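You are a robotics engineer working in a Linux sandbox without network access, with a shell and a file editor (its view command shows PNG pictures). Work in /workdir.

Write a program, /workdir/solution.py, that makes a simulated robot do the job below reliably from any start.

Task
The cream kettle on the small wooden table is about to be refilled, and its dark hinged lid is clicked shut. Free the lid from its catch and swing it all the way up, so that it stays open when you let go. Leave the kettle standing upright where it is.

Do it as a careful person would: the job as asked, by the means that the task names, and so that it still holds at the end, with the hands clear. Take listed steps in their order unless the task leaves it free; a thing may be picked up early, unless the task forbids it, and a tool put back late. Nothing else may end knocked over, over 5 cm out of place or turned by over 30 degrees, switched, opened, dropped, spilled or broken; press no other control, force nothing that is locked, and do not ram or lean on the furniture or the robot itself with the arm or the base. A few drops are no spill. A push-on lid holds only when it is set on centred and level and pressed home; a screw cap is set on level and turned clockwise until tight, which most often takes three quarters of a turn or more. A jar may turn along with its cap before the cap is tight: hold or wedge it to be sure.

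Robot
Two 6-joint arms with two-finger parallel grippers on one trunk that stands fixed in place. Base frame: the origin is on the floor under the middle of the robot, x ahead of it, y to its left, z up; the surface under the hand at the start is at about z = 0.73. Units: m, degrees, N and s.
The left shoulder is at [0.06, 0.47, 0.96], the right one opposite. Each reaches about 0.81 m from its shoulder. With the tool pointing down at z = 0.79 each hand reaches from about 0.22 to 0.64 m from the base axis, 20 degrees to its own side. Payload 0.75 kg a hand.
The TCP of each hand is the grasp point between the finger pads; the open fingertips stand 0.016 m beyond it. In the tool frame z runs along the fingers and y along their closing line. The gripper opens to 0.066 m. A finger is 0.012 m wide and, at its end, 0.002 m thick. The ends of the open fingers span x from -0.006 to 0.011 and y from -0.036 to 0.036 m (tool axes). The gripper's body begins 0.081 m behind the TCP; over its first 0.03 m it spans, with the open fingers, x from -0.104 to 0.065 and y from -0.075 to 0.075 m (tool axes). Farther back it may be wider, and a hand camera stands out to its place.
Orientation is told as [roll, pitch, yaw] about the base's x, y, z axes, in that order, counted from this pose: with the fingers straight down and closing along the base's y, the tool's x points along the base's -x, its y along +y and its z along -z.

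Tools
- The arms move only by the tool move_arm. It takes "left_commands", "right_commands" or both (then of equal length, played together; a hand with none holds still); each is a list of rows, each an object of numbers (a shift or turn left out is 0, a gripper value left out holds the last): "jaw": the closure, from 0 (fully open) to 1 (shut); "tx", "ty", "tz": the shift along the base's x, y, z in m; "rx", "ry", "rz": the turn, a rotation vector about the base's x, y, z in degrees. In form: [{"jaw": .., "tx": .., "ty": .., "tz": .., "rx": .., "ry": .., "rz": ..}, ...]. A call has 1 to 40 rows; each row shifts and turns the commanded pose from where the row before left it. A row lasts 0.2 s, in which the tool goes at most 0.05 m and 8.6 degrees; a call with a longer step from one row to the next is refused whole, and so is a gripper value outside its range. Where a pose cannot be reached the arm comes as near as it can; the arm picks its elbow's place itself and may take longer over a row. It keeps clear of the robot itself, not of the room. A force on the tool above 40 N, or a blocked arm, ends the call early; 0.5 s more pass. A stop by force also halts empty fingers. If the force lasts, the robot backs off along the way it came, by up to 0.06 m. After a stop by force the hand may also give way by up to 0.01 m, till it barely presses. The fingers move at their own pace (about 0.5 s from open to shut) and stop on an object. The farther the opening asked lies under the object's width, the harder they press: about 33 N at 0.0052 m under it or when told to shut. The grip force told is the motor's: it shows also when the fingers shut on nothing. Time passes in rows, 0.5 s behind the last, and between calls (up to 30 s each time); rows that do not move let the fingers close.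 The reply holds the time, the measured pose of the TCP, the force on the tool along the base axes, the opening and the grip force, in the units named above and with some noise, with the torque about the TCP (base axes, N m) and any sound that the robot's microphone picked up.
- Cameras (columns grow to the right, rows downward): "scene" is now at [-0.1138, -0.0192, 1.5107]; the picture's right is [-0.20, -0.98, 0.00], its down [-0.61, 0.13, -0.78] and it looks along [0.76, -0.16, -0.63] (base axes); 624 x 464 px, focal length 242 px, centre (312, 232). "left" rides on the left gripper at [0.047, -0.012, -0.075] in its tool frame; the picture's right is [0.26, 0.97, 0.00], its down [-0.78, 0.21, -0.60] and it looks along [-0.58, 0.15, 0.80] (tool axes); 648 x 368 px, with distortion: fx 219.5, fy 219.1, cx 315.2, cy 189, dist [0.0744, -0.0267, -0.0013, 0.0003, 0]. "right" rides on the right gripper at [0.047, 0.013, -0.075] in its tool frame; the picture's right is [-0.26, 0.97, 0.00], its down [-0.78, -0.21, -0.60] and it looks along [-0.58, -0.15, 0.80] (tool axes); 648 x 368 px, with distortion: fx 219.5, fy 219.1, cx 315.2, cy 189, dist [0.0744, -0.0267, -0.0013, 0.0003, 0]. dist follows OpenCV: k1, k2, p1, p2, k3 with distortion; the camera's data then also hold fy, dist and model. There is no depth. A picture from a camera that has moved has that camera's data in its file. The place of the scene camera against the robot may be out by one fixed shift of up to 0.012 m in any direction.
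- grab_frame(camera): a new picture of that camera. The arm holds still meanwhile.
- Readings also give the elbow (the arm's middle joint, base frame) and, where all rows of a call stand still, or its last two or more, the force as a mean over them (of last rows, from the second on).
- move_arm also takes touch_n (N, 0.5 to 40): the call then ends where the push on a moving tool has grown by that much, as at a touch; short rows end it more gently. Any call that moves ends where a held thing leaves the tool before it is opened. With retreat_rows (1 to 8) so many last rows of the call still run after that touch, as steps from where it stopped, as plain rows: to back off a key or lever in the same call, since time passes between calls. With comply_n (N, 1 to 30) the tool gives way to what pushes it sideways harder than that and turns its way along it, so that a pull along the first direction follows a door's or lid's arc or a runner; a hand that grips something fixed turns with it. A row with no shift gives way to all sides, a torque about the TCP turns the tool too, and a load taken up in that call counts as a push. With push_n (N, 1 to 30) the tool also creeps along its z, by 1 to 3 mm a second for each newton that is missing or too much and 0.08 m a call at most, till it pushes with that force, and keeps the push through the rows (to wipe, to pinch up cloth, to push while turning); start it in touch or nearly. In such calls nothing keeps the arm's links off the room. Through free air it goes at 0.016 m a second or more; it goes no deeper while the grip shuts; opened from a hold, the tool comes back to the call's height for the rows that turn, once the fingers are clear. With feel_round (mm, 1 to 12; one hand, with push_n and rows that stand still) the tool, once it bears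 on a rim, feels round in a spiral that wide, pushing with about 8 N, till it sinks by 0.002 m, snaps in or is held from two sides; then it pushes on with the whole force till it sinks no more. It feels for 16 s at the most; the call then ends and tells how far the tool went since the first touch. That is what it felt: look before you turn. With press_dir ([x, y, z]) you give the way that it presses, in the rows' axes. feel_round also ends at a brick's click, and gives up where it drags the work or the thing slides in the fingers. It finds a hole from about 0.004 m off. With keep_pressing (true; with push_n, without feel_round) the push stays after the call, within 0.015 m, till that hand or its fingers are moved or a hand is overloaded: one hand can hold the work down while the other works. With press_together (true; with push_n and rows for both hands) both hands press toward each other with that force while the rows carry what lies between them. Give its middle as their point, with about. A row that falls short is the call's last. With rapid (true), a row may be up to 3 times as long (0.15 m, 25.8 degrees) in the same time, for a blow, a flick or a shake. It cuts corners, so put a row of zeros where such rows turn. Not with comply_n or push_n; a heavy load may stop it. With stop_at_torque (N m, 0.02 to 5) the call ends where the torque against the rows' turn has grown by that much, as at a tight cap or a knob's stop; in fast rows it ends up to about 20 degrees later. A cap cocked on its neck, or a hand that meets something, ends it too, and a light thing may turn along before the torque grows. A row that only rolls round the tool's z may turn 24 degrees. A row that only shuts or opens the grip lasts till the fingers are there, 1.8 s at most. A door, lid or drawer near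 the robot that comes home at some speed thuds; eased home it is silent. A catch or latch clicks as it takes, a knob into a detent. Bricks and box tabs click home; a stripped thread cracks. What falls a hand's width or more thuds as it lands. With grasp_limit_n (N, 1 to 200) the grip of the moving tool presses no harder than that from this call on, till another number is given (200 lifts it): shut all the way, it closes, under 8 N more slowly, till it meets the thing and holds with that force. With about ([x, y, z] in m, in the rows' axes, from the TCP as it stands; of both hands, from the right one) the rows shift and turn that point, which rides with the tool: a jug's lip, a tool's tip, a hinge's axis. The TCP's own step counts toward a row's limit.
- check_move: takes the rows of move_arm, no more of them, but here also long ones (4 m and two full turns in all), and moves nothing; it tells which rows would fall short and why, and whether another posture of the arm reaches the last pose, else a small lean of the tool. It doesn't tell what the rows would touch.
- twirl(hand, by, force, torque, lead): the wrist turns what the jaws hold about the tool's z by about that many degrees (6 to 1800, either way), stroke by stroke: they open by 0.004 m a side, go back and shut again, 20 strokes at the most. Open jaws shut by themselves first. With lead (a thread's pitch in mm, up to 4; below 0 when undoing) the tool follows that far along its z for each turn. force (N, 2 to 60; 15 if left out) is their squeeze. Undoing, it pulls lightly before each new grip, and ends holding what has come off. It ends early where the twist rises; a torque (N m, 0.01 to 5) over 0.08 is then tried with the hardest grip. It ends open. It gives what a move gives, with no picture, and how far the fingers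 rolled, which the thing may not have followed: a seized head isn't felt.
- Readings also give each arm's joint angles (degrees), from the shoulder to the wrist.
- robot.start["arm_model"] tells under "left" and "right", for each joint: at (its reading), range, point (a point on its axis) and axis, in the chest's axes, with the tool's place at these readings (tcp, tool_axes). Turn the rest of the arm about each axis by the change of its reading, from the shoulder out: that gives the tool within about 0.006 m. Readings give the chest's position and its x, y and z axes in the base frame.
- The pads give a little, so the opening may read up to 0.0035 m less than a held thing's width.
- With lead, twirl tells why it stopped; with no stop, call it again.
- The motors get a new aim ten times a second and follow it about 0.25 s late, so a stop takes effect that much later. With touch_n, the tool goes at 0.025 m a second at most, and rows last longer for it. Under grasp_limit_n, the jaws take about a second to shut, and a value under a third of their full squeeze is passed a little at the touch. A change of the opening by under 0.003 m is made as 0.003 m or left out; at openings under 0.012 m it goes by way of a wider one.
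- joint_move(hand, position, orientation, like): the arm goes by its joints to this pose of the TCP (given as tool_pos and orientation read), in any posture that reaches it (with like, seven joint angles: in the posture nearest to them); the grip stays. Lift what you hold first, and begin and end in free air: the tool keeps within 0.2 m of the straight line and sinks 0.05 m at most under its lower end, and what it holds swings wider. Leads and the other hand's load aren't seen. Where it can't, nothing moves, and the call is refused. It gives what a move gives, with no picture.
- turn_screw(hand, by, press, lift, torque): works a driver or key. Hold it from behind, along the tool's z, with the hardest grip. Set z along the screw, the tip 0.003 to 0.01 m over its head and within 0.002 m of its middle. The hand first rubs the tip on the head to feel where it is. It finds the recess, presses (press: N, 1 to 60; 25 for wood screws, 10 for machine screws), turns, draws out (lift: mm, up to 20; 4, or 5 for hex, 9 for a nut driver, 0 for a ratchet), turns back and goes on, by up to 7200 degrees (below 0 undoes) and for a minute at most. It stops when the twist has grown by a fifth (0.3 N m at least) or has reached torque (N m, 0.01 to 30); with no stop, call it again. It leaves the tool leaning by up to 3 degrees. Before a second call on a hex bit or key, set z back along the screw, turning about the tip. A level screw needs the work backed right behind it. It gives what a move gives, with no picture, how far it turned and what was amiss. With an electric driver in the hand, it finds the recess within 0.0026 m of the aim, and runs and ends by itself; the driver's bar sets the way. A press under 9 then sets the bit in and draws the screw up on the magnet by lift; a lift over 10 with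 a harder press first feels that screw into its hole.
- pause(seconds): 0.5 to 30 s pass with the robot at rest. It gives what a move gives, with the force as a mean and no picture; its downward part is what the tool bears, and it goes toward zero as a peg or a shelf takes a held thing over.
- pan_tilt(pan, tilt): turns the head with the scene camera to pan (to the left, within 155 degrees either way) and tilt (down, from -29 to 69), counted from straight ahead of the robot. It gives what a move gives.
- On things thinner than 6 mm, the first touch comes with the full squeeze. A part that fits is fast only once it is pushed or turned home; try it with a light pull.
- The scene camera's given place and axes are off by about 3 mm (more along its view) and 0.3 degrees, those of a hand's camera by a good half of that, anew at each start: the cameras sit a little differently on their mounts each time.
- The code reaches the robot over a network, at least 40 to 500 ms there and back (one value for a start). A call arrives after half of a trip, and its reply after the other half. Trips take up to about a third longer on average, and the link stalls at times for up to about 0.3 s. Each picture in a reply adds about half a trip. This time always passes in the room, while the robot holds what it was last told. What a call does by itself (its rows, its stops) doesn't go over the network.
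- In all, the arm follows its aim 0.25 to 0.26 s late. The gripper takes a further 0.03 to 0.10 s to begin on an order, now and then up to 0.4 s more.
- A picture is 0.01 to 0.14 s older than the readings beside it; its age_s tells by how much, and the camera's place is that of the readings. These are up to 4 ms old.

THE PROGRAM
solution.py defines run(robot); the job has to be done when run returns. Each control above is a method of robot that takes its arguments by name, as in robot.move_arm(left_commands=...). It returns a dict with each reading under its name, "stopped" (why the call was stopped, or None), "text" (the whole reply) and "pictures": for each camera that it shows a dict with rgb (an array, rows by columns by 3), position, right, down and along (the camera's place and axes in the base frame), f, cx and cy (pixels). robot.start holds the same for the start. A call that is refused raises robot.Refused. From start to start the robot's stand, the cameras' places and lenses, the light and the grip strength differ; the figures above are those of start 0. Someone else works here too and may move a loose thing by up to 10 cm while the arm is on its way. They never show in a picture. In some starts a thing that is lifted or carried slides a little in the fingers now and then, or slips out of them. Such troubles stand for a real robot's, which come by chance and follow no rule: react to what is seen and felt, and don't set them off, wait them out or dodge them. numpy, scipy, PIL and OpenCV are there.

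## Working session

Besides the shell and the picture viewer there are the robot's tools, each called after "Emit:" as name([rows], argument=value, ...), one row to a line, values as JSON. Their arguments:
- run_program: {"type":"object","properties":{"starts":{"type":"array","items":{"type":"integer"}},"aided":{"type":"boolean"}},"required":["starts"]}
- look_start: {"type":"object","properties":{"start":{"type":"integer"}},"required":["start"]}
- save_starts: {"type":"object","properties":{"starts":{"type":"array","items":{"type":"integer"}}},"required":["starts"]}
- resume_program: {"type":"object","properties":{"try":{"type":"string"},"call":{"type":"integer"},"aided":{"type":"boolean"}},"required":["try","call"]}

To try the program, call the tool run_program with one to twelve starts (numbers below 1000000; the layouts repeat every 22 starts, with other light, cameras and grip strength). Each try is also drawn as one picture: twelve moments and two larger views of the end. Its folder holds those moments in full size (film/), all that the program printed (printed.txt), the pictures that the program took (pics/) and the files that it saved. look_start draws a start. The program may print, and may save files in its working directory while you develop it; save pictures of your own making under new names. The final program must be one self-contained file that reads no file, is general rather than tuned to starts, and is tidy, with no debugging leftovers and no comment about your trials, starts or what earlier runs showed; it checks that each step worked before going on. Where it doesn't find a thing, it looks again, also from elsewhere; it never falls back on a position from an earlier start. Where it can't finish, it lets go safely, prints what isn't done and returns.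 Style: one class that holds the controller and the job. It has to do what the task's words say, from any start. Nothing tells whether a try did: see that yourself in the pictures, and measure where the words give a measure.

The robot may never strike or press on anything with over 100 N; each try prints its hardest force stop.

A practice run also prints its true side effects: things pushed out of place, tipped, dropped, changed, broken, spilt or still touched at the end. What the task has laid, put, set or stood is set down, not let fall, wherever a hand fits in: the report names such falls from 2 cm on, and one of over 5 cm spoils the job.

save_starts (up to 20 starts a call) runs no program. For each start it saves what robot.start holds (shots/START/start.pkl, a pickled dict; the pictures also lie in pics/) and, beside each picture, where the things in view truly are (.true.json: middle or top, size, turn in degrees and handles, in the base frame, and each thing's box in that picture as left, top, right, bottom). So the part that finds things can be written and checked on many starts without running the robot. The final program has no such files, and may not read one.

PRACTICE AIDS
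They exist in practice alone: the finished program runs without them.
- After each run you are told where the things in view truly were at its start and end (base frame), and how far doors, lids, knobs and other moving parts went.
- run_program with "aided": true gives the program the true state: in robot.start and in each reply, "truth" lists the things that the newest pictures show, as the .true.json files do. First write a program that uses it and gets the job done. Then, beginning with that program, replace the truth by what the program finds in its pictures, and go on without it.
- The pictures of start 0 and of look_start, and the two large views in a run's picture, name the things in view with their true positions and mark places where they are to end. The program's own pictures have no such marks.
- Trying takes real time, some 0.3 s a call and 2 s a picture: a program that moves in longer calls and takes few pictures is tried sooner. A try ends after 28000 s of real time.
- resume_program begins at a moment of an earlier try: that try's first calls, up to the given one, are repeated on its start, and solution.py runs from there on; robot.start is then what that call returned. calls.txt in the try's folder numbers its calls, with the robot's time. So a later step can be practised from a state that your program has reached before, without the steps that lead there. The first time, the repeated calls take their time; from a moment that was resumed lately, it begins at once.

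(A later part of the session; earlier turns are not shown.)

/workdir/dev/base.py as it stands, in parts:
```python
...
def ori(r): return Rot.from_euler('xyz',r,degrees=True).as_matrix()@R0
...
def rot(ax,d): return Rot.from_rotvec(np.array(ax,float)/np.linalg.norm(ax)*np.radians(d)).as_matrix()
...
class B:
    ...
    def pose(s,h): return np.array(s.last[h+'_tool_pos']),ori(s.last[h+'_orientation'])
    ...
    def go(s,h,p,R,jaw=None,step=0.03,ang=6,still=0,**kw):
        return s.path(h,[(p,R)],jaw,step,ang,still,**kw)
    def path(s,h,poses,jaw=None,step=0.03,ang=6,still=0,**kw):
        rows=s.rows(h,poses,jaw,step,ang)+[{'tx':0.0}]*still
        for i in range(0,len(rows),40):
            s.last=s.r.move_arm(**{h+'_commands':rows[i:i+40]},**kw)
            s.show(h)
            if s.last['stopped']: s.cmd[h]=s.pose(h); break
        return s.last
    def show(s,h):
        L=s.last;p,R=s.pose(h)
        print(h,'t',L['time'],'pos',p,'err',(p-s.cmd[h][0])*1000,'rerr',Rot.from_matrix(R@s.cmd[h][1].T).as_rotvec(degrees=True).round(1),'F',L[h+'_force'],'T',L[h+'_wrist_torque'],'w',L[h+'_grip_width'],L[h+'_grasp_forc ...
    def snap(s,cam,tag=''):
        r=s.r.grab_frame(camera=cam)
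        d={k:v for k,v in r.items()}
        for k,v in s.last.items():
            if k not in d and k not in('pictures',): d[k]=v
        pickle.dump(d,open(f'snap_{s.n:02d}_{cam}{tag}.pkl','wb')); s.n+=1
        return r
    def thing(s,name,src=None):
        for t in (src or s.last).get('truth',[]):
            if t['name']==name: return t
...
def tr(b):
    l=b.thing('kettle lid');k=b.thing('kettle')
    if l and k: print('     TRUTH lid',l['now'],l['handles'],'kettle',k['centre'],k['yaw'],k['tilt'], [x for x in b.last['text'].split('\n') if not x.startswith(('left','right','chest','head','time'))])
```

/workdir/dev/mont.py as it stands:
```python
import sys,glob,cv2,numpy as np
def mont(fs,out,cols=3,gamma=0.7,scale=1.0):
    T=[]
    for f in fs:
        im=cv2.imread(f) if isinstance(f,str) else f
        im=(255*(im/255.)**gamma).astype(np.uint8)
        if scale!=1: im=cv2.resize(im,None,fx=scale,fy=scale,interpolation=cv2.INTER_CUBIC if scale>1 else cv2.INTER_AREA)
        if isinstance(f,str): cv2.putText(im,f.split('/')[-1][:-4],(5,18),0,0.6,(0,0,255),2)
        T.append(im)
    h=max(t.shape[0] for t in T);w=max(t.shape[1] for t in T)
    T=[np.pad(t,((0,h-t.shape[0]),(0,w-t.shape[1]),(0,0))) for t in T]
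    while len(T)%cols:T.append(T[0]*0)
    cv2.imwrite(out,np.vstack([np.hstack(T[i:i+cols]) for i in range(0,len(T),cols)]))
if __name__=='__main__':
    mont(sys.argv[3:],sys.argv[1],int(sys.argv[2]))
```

View /workdir/dev/v.png

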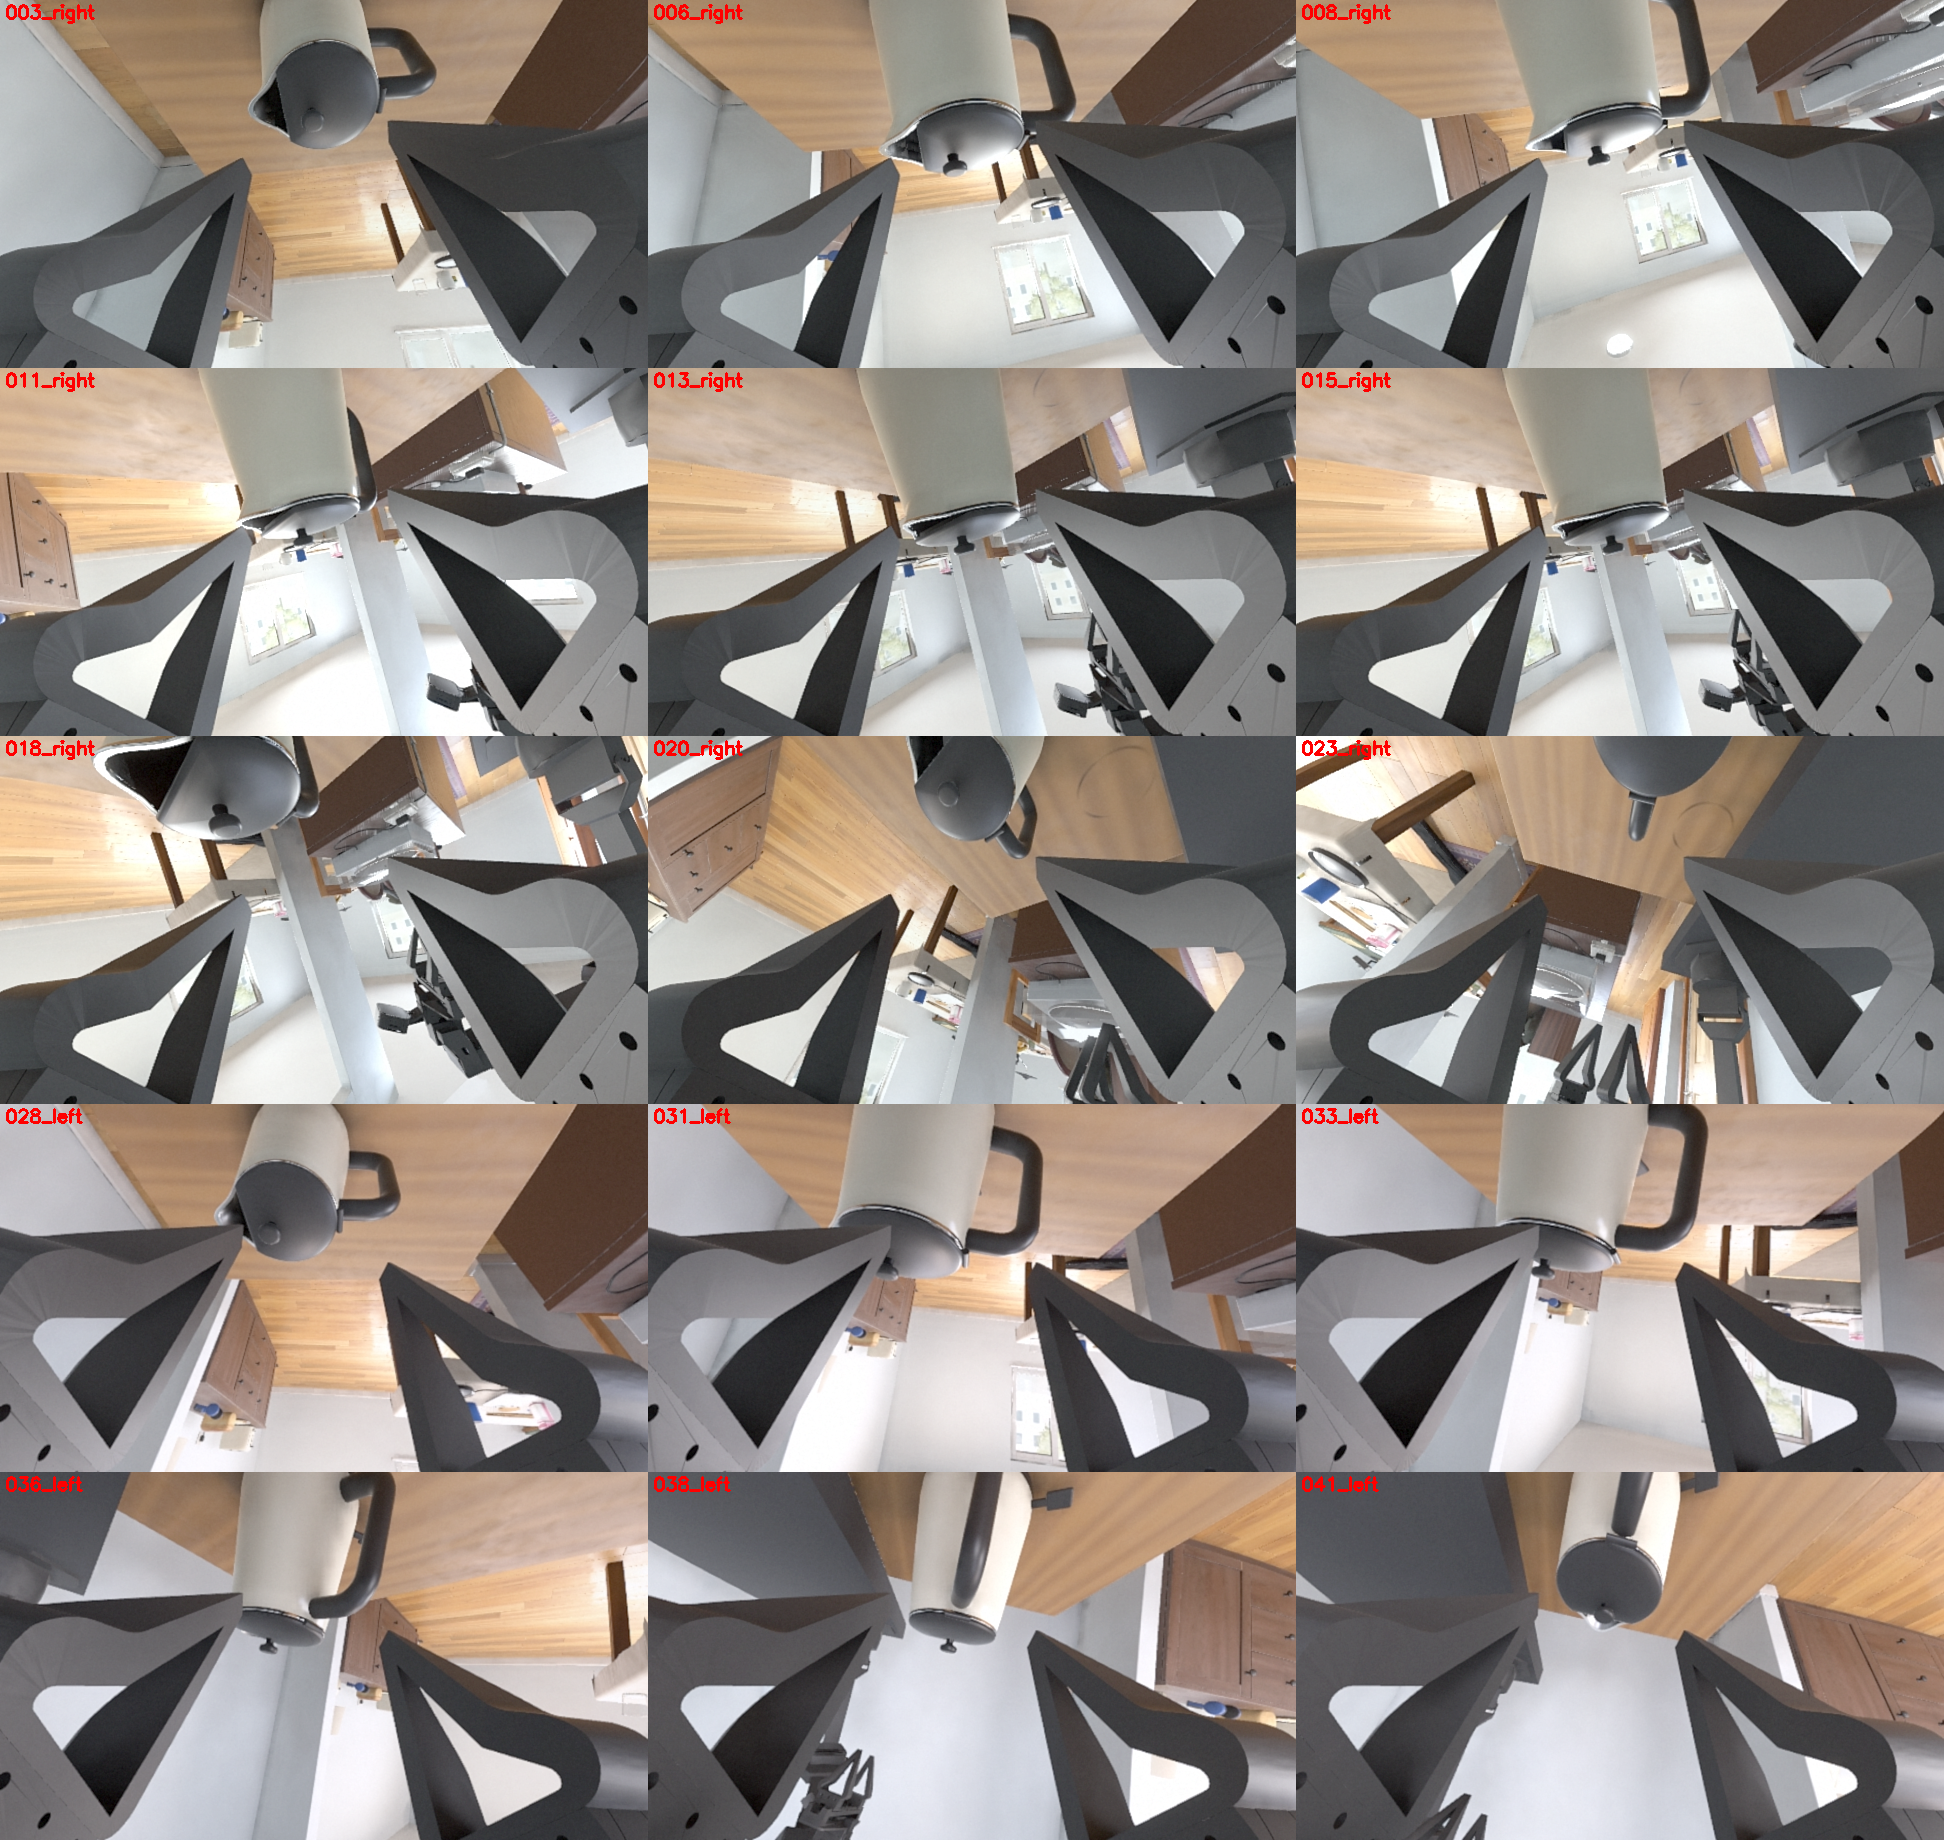

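```bash
cd /workdir; cut -c1-230 runs/006_start1/printed.txt | head -9; python3 - <<'E'
import pickle
for i in (3,4,5):
    d=pickle.load(open(f'/workdir/runs/006_start1/snap_0{i}_right.pkl','rb'))
    print([ (k,v) for k,v in d.items() if k not in('pictures','truth')])
E
cat > /tmp/z.py <<'E'
import sys;sys.path.insert(0,'dev')
from mont import *
P='runs/006_start1/pics/'
L=[cv2.imread(P+n+'.png')[0:190,200:460] for n in('003_right','008_right','013_right','006_right','033_left','038_left')]
mont(L,'dev/v.png',2,0.7,3.2)
E
python3 /tmp/z.py
```

```text
left t 2.0 pos [0.3029 0.2775 1.1183] err [ 2.9 -2.5 -1.7] rerr [-0.2  1.1  0.4] F [10.2, -8.9, 7.9] T [0.21, 0.21, 0.08] w 0.066 0.1 q [37.9, -8.0, 0.0, 87.9, 0.8, 101.0, 8.4] stop None pics [] {}
right t 4.4 pos [ 0.2695 -0.0016  1.0822] err [ 0.5  0.4 -6.8] rerr [-0.7  0.5 -0.1] F [7.4, 19.6, 10.3] T [-0.36, 0.03, -0.15] w 0.066 0.1 q [70.5, 28.7, 0.0, 45.6, -12.2, 97.8, 53.0] stop None pics [] {}
right t 7.4 pos [ 0.2295 -0.014   0.9999] err [ 0.5 -2.  -9.1] rerr [-1.4  0.5  0.2] F [3.2, 18.1, 1.2] T [-0.31, 0.12, -0.17] w 0.066 0.1 q [81.4, 14.7, 0.0, 88.8, -33.6, 63.9, 72.5] stop None pics [] {}
right t 10.0 pos [ 0.2078 -0.0238  0.9813] err [-1.2 -1.8 -7.7] rerr [-1.6  0.1  0.8] F [0.7, 16.8, -1.4] T [-0.23, 0.01, -0.28] w 0.066 0.1 q [89.3, 12.7, 0.0, 102.6, -56.1, 58.9, 96.0] stop None pics [] {}
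right t 13.1 pos [ 0.2172 -0.0846  0.9753] err [-1.8 -2.6 -3.7] rerr [-0.6  0.7  0.9] F [0.5, 14.8, -1.3] T [-0.16, -0.06, -0.34] w 0.066 0.0 q [79.3, -6.2, 0.0, 128.1, -61.8, 28.1, 82.1] stop None pics [] {}
right t 15.1 pos [ 0.2515 -0.1121  0.9683] err [-57.5  39.9   9.3] rerr [ -1.4   0.9 -20.9] F [5.3, 13.4, -2.4] T [-0.36, 0.01, -0.08] w 0.066 0.0 q [63.3, -10.1, 0.0, 133.4, -18.8, 8.9, 21.6] stop None pics [] {}
right t 16.8 pos [ 0.2541 -0.1149  0.9656] err [-84.9  67.1  66.6] rerr [ -5.2   2.1 -29.8] F [2.9, 8.6, 1.4] T [-0.4, 0.06, 0.01] w 0.066 0.0 q [61.8, -10.1, 0.0, 134.7, -7.8, 6.0, 9.4] stop None pics [] {}
right t 19.6 pos [ 0.2548 -0.0382  1.0403] err [-84.2  63.8  71.3] rerr [ -4.4   4.8 -29.8] F [-2.8, -11.5, -2.6] T [0.34, 0.03, 0.04] w 0.066 0.1 q [67.4, -5.3, 0.0, 116.5, -16.0, 14.9, 22.5] stop None pics [] {}
right t 23.0 pos [0.2565 0.0139 1.1347] err [-82.5  65.9  65.7] rerr [ -1.9 -19.1 -22.7] F [-2.7, -12.6, -4.9] T [0.23, 0.01, 0.15] w 0.066 0.0 q [75.5, 40.1, 0.0, 15.7, -22.1, 113.1, -4.0] stop None pics [] {}
[('stopped', None), ('text', 'taken'), ('taken', ''), ('time', 13.1), ('left_tool_pos', [0.3025, 0.2785, 1.1186]), ('left_orientation', [-0.6, 0.9, -29.8]), ('left_force', [3.9, -3.9, 1.3]), ('left_mean force', [4.18, -4.02, 1.55]), ('left_wrist_torque', [-0.03, -0.02, 0.03]), ('left_grip_width', 0.066), ('left_grasp_force', 0.0), ('left_joint angles', [37.8, -8.2, 0.0, 88.0, 0.8, 101.0, 8.1]), ('left_elbow', [0.073, 0.4602, 1.265]), ('right_tool_pos', [0.2172, -0.0846, 0.9753]), ('right_orientation', [0.1, -49.1, 45.8]), ('right_force', [0.5, 14.8, -1.3]), ('right_mean force', [0.66, 14.05, -1.71]), ('right_wrist_torque', [-0.16, -0.06, -0.34]), ('right_grip_width', 0.066), ('right_grasp_force', 0.0), ('right_joint angles', [79.3, -6.2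, 0.0, 128.1, -61.8, 28.1, 82.1]), ('right_elbow', [0.0651, -0.4431, 1.2649]), ("right joints allow a turn about the tool's z of", [90.0, -250.0]), ('chest position', [0.0001, -0.0, 0.9601]), ('chest axes', [[1.0, 0.0, 0.0], [0.0, 1.0, 0.0], [0.0, 0.0, 1.0]]), ('head pan, tilt', [-18.4, 50.8])]
[('stopped', None), ('text', 'taken'), ('taken', ''), ('time', 15.1), ('left_tool_pos', [0.3025, 0.2786, 1.1187]), ('left_orientation', [-0.6, 0.8, -29.8]), ('left_force', [4.3, -3.7, 0.3]), ('left_wrist_torque', [-0.01, 0.0, 0.02]), ('left_grip_width', 0.066), ('left_grasp_force', 0.2), ('left_joint angles', [37.8, -8.2, 0.0, 88.0, 0.8, 101.0, 8.1]), ('left_elbow', [0.073, 0.4602, 1.265]), ('right_tool_pos', [0.2515, -0.1121, 0.9683]), ('right_orientation', [0.6, -48.4, 58.6]), ('right_force', [5.3, 13.4, -2.4]), ('right_wrist_torque', [-0.36, 0.01, -0.08]), ('right_grip_width', 0.066), ('right_grasp_force', 0.0), ('right_joint angles', [63.3, -10.1, 0.0, 133.4, -18.8, 8.9, 21.6]), ('right_elbow', [0.063, -0.4649, 1.266]), ('right hand out of reach, approached as far as the arm can', "row 3 (row 3: the arm can't take that pose from this posture; short by 0.014 m and 4.0 degrees)"), ("right joints allow a turn about the tool's z of", [160.0, -200.0]), ('chest position', [0.0001, -0.0, 0.9601]), ('chest axes', [[1.0, 0.0, 0.0], [0.0, 1.0, 0.0], [0.0, 0.0, 1.0]]), ('head pan, tilt', [-18.4, 50.8])]
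[('stopped', None), ('text', 'taken'), ('taken', ''), ('time', 16.8), ('left_tool_pos', [0.3022, 0.2788, 1.1188]), ('left_orientation', [-0.6, 0.8, -29.8]), ('left_force', [4.0, -3.8, 1.2]), ('left_wrist_torque', [-0.01, -0.02, 0.05]), ('left_grip_width', 0.066), ('left_grasp_force', 0.1), ('left_joint angles', [37.8, -8.2, 0.0, 88.0, 0.8, 101.0, 8.1]), ('left_elbow', [0.073, 0.4602, 1.265]), ('right_tool_pos', [0.2541, -0.1149, 0.9656]), ('right_orientation', [1.1, -49.5, 59.3]), ('right_force', [2.9, 8.6, 1.4]), ('right_wrist_torque', [-0.4, 0.06, 0.01]), ('right_grip_width', 0.066), ('right_grasp_force', 0.0), ('right_joint angles', [61.8, -10.1, 0.0, 134.7, -7.8, 6.0, 9.4]), ('right_elbow', [0.063, -0.4649, 1.266]), ('right hand out of reach, approached as far as the arm can', "row 1 (row 1: the arm can't take that pose from this posture; short by 0.017 m and 3.0 degrees)"), ("right joints allow a turn about the tool's z of", [180.0, -190.0]), ('chest position', [0.0001, -0.0, 0.9601]), ('chest axes', [[1.0, 0.0, 0.0], [0.0, 1.0, 0.0], [0.0, 0.0, 1.0]]), ('head pan, tilt', [-18.4, 50.8])]
```

View /workdir/dev/v.png

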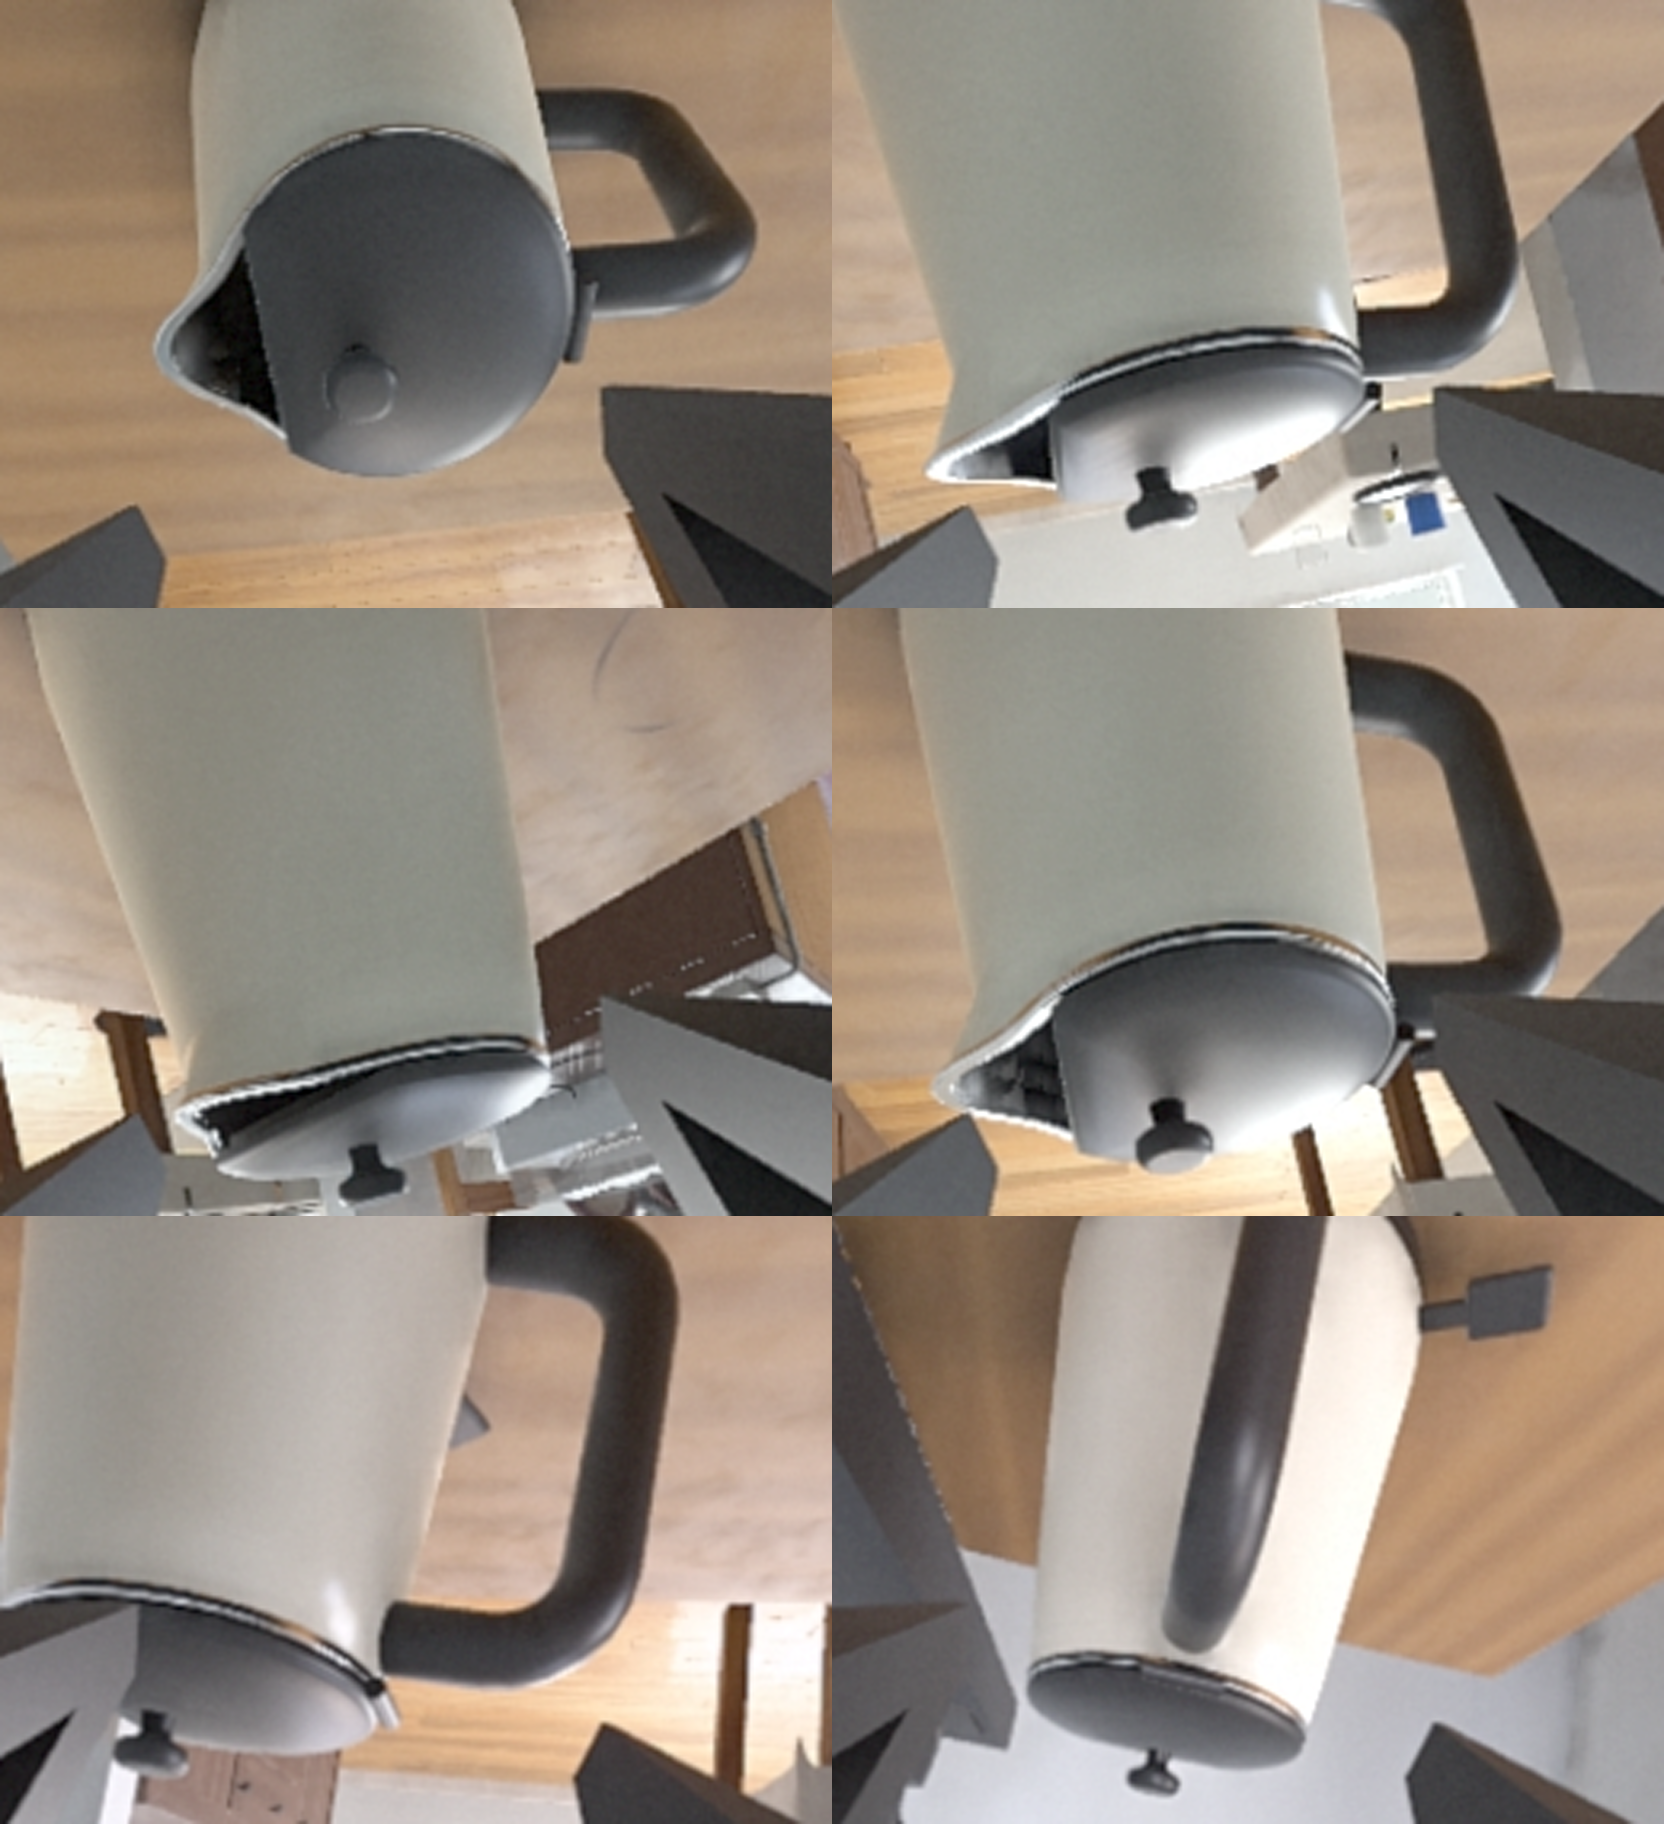

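```bash
cd /workdir; python3 - <<'E'
s=open('/workdir/dev/base.py').read()
s=s.replace("if s.last['stopped']: s.cmd[h]=s.pose(h); break","if s.last['stopped'] or 'out of reach' in s.last['text']: s.cmd[h]=s.pose(h); break")
s=s.replace("'pics',list(L.get('pictures',{})), {k:v for k,v in L.items() if 'sound' in k or 'hear' in k})",")")
open('/workdir/dev/base.py','w').write(s)
E
cat dev/base.py > solution.py; cat >> solution.py <<'E'
def run(robot):
    b=B(robot)
    lid=b.thing('kettle lid'); k=np.array(lid['handles'][0]); piv=np.array(lid['pivot']); c=np.array(lid['centre'])
    Rr=rot([-1,0,0],-70)@ori([0,0,90])
    tip=c+[0,-.044,.008]
    pr=tip-Rr[:,2]*.016
    b.go('right',pr+[0,-.06,.12],rot([-1,0,0],-30)@ori([0,0,90]))
    b.go('right',pr+[0,-.02,.04],Rr,still=2); b.snap('right')
    R=rot([-1,0,0],45)@ori([0,0,-90])
    b.go('left',k-R[:,2]*.12,R,still=2)
    b.go('left',k-R[:,2]*.04,R,still=2); b.snap('left')
    b.go('right',pr+[0,0,.02],Rr,jaw=.5,step=.01,still=2); b.snap('right'); b.snap('left')
    for i in range(8):
        b.go('right',pr+[0,0,.02-.006*(i+1)],Rr,step=.003,still=2); tr(b)
    b.snap('right'); b.snap('left')
    b.go('left',k-R[:,2]*.002,R,step=.005,still=2); b.snap('left'); tr(b)
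    b.go('left',*b.cmd['left'],jaw=1.0,still=4); b.snap('left');b.snap('right'); tr(b)
    p0=b.cmd['left'][0]
    for i in range(1,16):
        r=b.go('left',p0+np.array([0,.1,1])*.006*i,R,step=.003,ang=2,still=2); tr(b)
        l=b.thing('kettle lid');kk=b.thing('kettle')
        if l['now']>3 or kk['centre'][2]>.834 or r['stopped']: break
    b.snap('right');b.snap('left')
    b.go('left',*b.cmd['left'],still=4);tr(b)
E
```

```text
(no output)
```

Emit:
run_program(starts=[0], aided=true)

```text
start 0: the program ran to its end; ended at 43 s after 32 calls; force stops 0; side effects: kettle lid is still touched; kettle is still touched; picture: runs/007_start0/film.png
truly, at the start (base frame, m): kettle lid middle [0.389, -0.032, 0.929], turned to -0.0 degrees (shut 0.0, open 82.0); kettle middle [0.389, -0.004, 0.828], turned 90.0 degrees
truly, at the end (base frame, m): kettle lid middle [0.39, -0.03, 0.934], turned to 5.3 degrees (shut 0.0, open 82.0); kettle middle [0.39, -0.002, 0.828], turned 91.0 degrees
truly, parts that move: kettle lid turns from 0 (shut) to 82 (open) degrees: -0 at the start, -0 to 5.3 on the way, 5.3 at the end
-0.51, 0.33, 0.01] w 0.0339 3.0 q [29.3, 22.5, 0.0, 112.5, 97.6, 57.2, -132.6] stop None
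     TRUTH lid -0.0 [[0.389, -0.048, 0.952]] kettle [0.389, -0.004, 0.828] 90.0 0 []
left t 30.4 pos [ 0.3897 -0.0406  0.9561] err [0.7    5.9858 2.6858] rerr [-0.   1.1 -0.7] F [-11.8, 16.9, 2.9] T [0.26, 0.07, -0.18] w 0.066 0.1 q [47.9, 32.2, 0.0, 74.2, 42.5, 46.5, -65.0] stop None
     TRUTH lid -0.0 [[0.389, -0.048, 0.952]] kettle [0.389, -0.003, 0.828] 90.0 0 []
left t 32.6 pos [ 0.3886 -0.0427  0.9556] err [-0.4     3.8858  2.1858] rerr [-0.1  0.9 -0.8] F [-8.8, 11.6, 3.6] T [-0.25, -0.24, 0.23] w 0.0225 33.1 q [48.1, 32.4, 0.0, 74.1, 42.4, 46.3, -64.9] stop None
     TRUTH lid -0.0 [[0.389, -0.048, 0.952]] kettle [0.389, -0.003, 0.828] 90.0 0 []
left t 34.6 pos [ 0.3885 -0.0426  0.9558] err [-0.5     3.3858 -3.6142] rerr [ 0.4  1.1 -0.8] F [-12.6, 14.1, -2.9] T [-0.31, -0.31, 0.18] w 0.0225 32.8 q [48.2, 32.4, 0.0, 73.7, 41.7, 46.6, -64.2] stop None
     TRUTH lid 0.0 [[0.389, -0.048, 0.952]] kettle [0.389, -0.003, 0.828] 90.0 0 []
left t 36.2 pos [ 0.3884 -0.0425  0.956 ] err [-0.6     2.8858 -9.4142] rerr [ 0.6  1.2 -0.7] F [-8.2, 6.7, -6.3] T [-0.27, -0.33, 0.33] w 0.0225 32.8 q [48.2, 32.5, 0.0, 73.4, 41.3, 47.0, -63.6] stop None
     TRUTH lid 0.1 [[0.39, -0.048, 0.952]] kettle [0.39, -0.003, 0.828] 90.0 0 []
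left t 37.9 pos [ 0.3883 -0.0417  0.9565] err [ -0.7      3.0858 -14.9142] rerr [ 1.   1.5 -0.5] F [-4.0, 3.4, -9.2] T [-0.32, -0.34, 0.36] w 0.0225 33.5 q [48.2, 32.5, 0.0, 73.2, 40.9, 47.4, -62.8] stop None
     TRUTH lid 0.1 [[0.389, -0.047, 0.953]] kettle [0.389, -0.003, 0.828] 90.0 0 []
left t 39.5 pos [ 0.3876 -0.0408  0.9573] err [ -1.4      3.3858 -20.1142] rerr [ 1.6  2.  -0.5] F [-9.6, 7.8, -11.7] T [-0.27, -0.24, 0.34] w 0.0225 33.1 q [48.2, 32.5, 0.0, 72.8, 40.1, 48.3, -61.8] stop None
     TRUTH lid 0.1 [[0.389, -0.046, 0.953]] kettle [0.389, -0.002, 0.828] 90.0 0 []
left t 41.1 pos [ 0.3896 -0.0399  0.9626] err [  0.6      3.6858 -20.8142] rerr [ 1.6  2.8 -0. ] F [-3.6, 5.5, -7.1] T [-0.25, -0.22, 0.48] w 0.0222 33.3 q [47.9, 32.5, 0.0, 71.6, 39.6, 49.6, -60.3] stop None
     TRUTH lid 4.8 [[0.39, -0.044, 0.958]] kettle [0.39, -0.002, 0.828] 91.0 0 []
left t 43.0 pos [ 0.3896 -0.0397  0.9631] err [  0.6      3.8858 -20.3142] rerr [ 1.7  2.8 -0.1] F [-2.5, 4.8, -5.9] T [-0.32, -0.03, 0.41] w 0.0222 32.5 q [47.9, 32.5, 0.0, 71.6, 39.6, 49.8, -60.2] stop None
     TRUTH lid 5.2 [[0.39, -0.044, 0.959]] kettle [0.39, -0.002, 0.828] 91.0 0 []
```

```bash
cd /workdir; d=$(ls -d runs/*|tail -1); echo $d; cut -c1-200 $d/printed.txt; python3 dev/mont.py dev/v.png 3 $(ls $d/pics/*_{left,right}.png | sort | tail -n +3)
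```

```text
runs/007_start0
right t 3.8 pos [ 0.387  -0.1544  1.0651] err [-2.     -3.3649  2.6277] rerr [0.1 1.4 0.3] F [-10.3, -5.2, -4.1] T [0.07, -0.34, -0.2] w 0.066 0.0 q [33.0, 7.1, 0.0, 85.4, 26.9, 73.2, -61.6] stop None
right t 6.2 pos [ 0.3881 -0.1124  0.9895] err [-0.9    -1.3649  7.0277] rerr [0.1 0.4 1.2] F [1.5, 1.9, 5.6] T [-0.34, -0.17, -0.28] w 0.066 0.1 q [27.1, 14.4, 0.0, 112.1, 87.9, 57.9, -120.9] stop Non
left t 10.8 pos [0.3843 0.0408 1.0364] err [-4.7     3.9472 -0.4528] rerr [ 0.3  1.6 -0.7] F [-14.8, 11.4, -5.3] T [-0.02, -0.36, 0.22] w 0.066 0.1 q [41.2, 16.7, 0.0, 83.3, 41.2, 56.0, -65.3] stop No
left t 12.4 pos [ 0.3865 -0.0132  0.9789] err [-2.5     6.5157 -1.3843] rerr [ 0.5  1.7 -0.9] F [-12.5, 14.9, -0.6] T [0.3, 0.14, -0.29] w 0.066 0.1 q [45.9, 26.9, 0.0, 78.4, 42.2, 49.3, -65.3] stop N
right t 14.2 pos [ 0.3874 -0.0949  0.9657] err [-1.6    -3.8649  3.2277] rerr [0.  0.9 1. ] F [-4.9, -4.3, 3.0] T [0.12, 0.12, 0.36] w 0.033 0.1 q [29.5, 18.3, 0.0, 111.6, 91.5, 55.9, -124.3] stop Non
right t 16.2 pos [ 0.3881 -0.0941  0.9632] err [-0.9    -3.0649  6.7277] rerr [0.2 0.4 0.9] F [0.3, -1.1, 5.8] T [0.06, 0.08, 0.35] w 0.033 0.1 q [29.5, 18.7, 0.0, 111.6, 92.2, 55.9, -125.5] stop None
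     TRUTH lid -0.0 [[0.389, -0.048, 0.952]] kettle [0.389, -0.004, 0.828] 90.0 0 []
right t 17.8 pos [ 0.3889 -0.0935  0.9575] err [-0.1    -2.4649  7.0277] rerr [0.2 0.3 0.9] F [1.3, 0.9, 5.4] T [0.02, 0.02, 0.22] w 0.033 0.1 q [29.6, 19.5, 0.0, 111.6, 92.8, 55.9, -126.7] stop None
     TRUTH lid -0.0 [[0.389, -0.048, 0.952]] kettle [0.389, -0.004, 0.828] 90.0 0 []
right t 19.4 pos [ 0.3896 -0.0931  0.9516] err [ 0.6    -2.0649  7.1277] rerr [0.3 0.3 0.9] F [3.7, 0.2, 6.3] T [-0.02, 0.02, 0.25] w 0.033 0.0 q [29.6, 20.4, 0.0, 111.8, 93.6, 55.9, -127.9] stop None
     TRUTH lid -0.0 [[0.389, -0.048, 0.952]] kettle [0.389, -0.004, 0.828] 90.0 0 []
right t 21.0 pos [ 0.3898 -0.0927  0.9448] err [ 0.8    -1.6649  6.3277] rerr [0.2 0.3 0.8] F [3.2, 0.9, 6.2] T [-0.03, 0.01, 0.14] w 0.033 0.0 q [29.6, 21.3, 0.0, 111.9, 94.3, 55.8, -129.1] stop None
     TRUTH lid -0.0 [[0.389, -0.048, 0.952]] kettle [0.389, -0.004, 0.828] 90.0 0 []
right t 22.6 pos [ 0.3903 -0.0928  0.9422] err [ 1.3    -1.7649  9.7277] rerr [0.5 0.2 0.6] F [2.7, -0.1, 9.7] T [-0.36, -0.01, -0.19] w 0.033 0.4 q [29.6, 21.6, 0.0, 112.2, 95.2, 55.9, -130.2] stop N
     TRUTH lid -0.0 [[0.389, -0.048, 0.952]] kettle [0.389, -0.004, 0.828] 90.0 0 []
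right t 24.2 pos [ 0.3915 -0.0929  0.9418] err [ 2.5    -1.8649 15.3277] rerr [1.2 0.3 0.3] F [-0.4, -2.1, 13.1] T [-0.44, 0.11, -0.06] w 0.0333 0.8 q [29.5, 22.0, 0.0, 112.3, 96.2, 56.3, -131.0] stop
     TRUTH lid -0.0 [[0.389, -0.048, 0.952]] kettle [0.389, -0.004, 0.828] 90.0 0 []
right t 25.9 pos [ 0.392  -0.0929  0.9417] err [ 3.     -1.8649 21.2277] rerr [1.8 0.3 0.3] F [-2.8, -7.6, 18.2] T [-0.47, 0.26, -0.02] w 0.0336 1.9 q [29.3, 22.3, 0.0, 112.3, 96.8, 56.8, -131.6] stop
     TRUTH lid -0.0 [[0.389, -0.048, 0.952]] kettle [0.389, -0.004, 0.828] 90.0 0 []
right t 27.5 pos [ 0.3926 -0.093   0.9416] err [ 3.6    -1.9649 27.1277] rerr [2.3 0.1 0.2] F [-1.9, -8.0, 22.5] T [-0.51, 0.33, 0.01] w 0.0339 3.0 q [29.3, 22.5, 0.0, 112.5, 97.6, 57.2, -132.6] stop 
     TRUTH lid -0.0 [[0.389, -0.048, 0.952]] kettle [0.389, -0.004, 0.828] 90.0 0 []
left t 30.4 pos [ 0.3897 -0.0406  0.9561] err [0.7    5.9858 2.6858] rerr [-0.   1.1 -0.7] F [-11.8, 16.9, 2.9] T [0.26, 0.07, -0.18] w 0.066 0.1 q [47.9, 32.2, 0.0, 74.2, 42.5, 46.5, -65.0] stop None
     TRUTH lid -0.0 [[0.389, -0.048, 0.952]] kettle [0.389, -0.003, 0.828] 90.0 0 []
left t 32.6 pos [ 0.3886 -0.0427  0.9556] err [-0.4     3.8858  2.1858] rerr [-0.1  0.9 -0.8] F [-8.8, 11.6, 3.6] T [-0.25, -0.24, 0.23] w 0.0225 33.1 q [48.1, 32.4, 0.0, 74.1, 42.4, 46.3, -64.9] stop
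     TRUTH lid -0.0 [[0.389, -0.048, 0.952]] kettle [0.389, -0.003, 0.828] 90.0 0 []
left t 34.6 pos [ 0.3885 -0.0426  0.9558] err [-0.5     3.3858 -3.6142] rerr [ 0.4  1.1 -0.8] F [-12.6, 14.1, -2.9] T [-0.31, -0.31, 0.18] w 0.0225 32.8 q [48.2, 32.4, 0.0, 73.7, 41.7, 46.6, -64.2] st
     TRUTH lid 0.0 [[0.389, -0.048, 0.952]] kettle [0.389, -0.003, 0.828] 90.0 0 []
left t 36.2 pos [ 0.3884 -0.0425  0.956 ] err [-0.6     2.8858 -9.4142] rerr [ 0.6  1.2 -0.7] F [-8.2, 6.7, -6.3] T [-0.27, -0.33, 0.33] w 0.0225 32.8 q [48.2, 32.5, 0.0, 73.4, 41.3, 47.0, -63.6] stop
     TRUTH lid 0.1 [[0.39, -0.048, 0.952]] kettle [0.39, -0.003, 0.828] 90.0 0 []
left t 37.9 pos [ 0.3883 -0.0417  0.9565] err [ -0.7      3.0858 -14.9142] rerr [ 1.   1.5 -0.5] F [-4.0, 3.4, -9.2] T [-0.32, -0.34, 0.36] w 0.0225 33.5 q [48.2, 32.5, 0.0, 73.2, 40.9, 47.4, -62.8] s
     TRUTH lid 0.1 [[0.389, -0.047, 0.953]] kettle [0.389, -0.003, 0.828] 90.0 0 []
left t 39.5 pos [ 0.3876 -0.0408  0.9573] err [ -1.4      3.3858 -20.1142] rerr [ 1.6  2.  -0.5] F [-9.6, 7.8, -11.7] T [-0.27, -0.24, 0.34] w 0.0225 33.1 q [48.2, 32.5, 0.0, 72.8, 40.1, 48.3, -61.8] 
     TRUTH lid 0.1 [[0.389, -0.046, 0.953]] kettle [0.389, -0.002, 0.828] 90.0 0 []
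left t 41.1 pos [ 0.3896 -0.0399  0.9626] err [  0.6      3.6858 -20.8142] rerr [ 1.6  2.8 -0. ] F [-3.6, 5.5, -7.1] T [-0.25, -0.22, 0.48] w 0.0222 33.3 q [47.9, 32.5, 0.0, 71.6, 39.6, 49.6, -60.3] s
     TRUTH lid 4.8 [[0.39, -0.044, 0.958]] kettle [0.39, -0.002, 0.828] 91.0 0 []
left t 43.0 pos [ 0.3896 -0.0397  0.9631] err [  0.6      3.8858 -20.3142] rerr [ 1.7  2.8 -0.1] F [-2.5, 4.8, -5.9] T [-0.32, -0.03, 0.41] w 0.0222 32.5 q [47.9, 32.5, 0.0, 71.6, 39.6, 49.8, -60.2] s
     TRUTH lid 5.2 [[0.39, -0.044, 0.959]] kettle [0.39, -0.002, 0.828] 91.0 0 []
```

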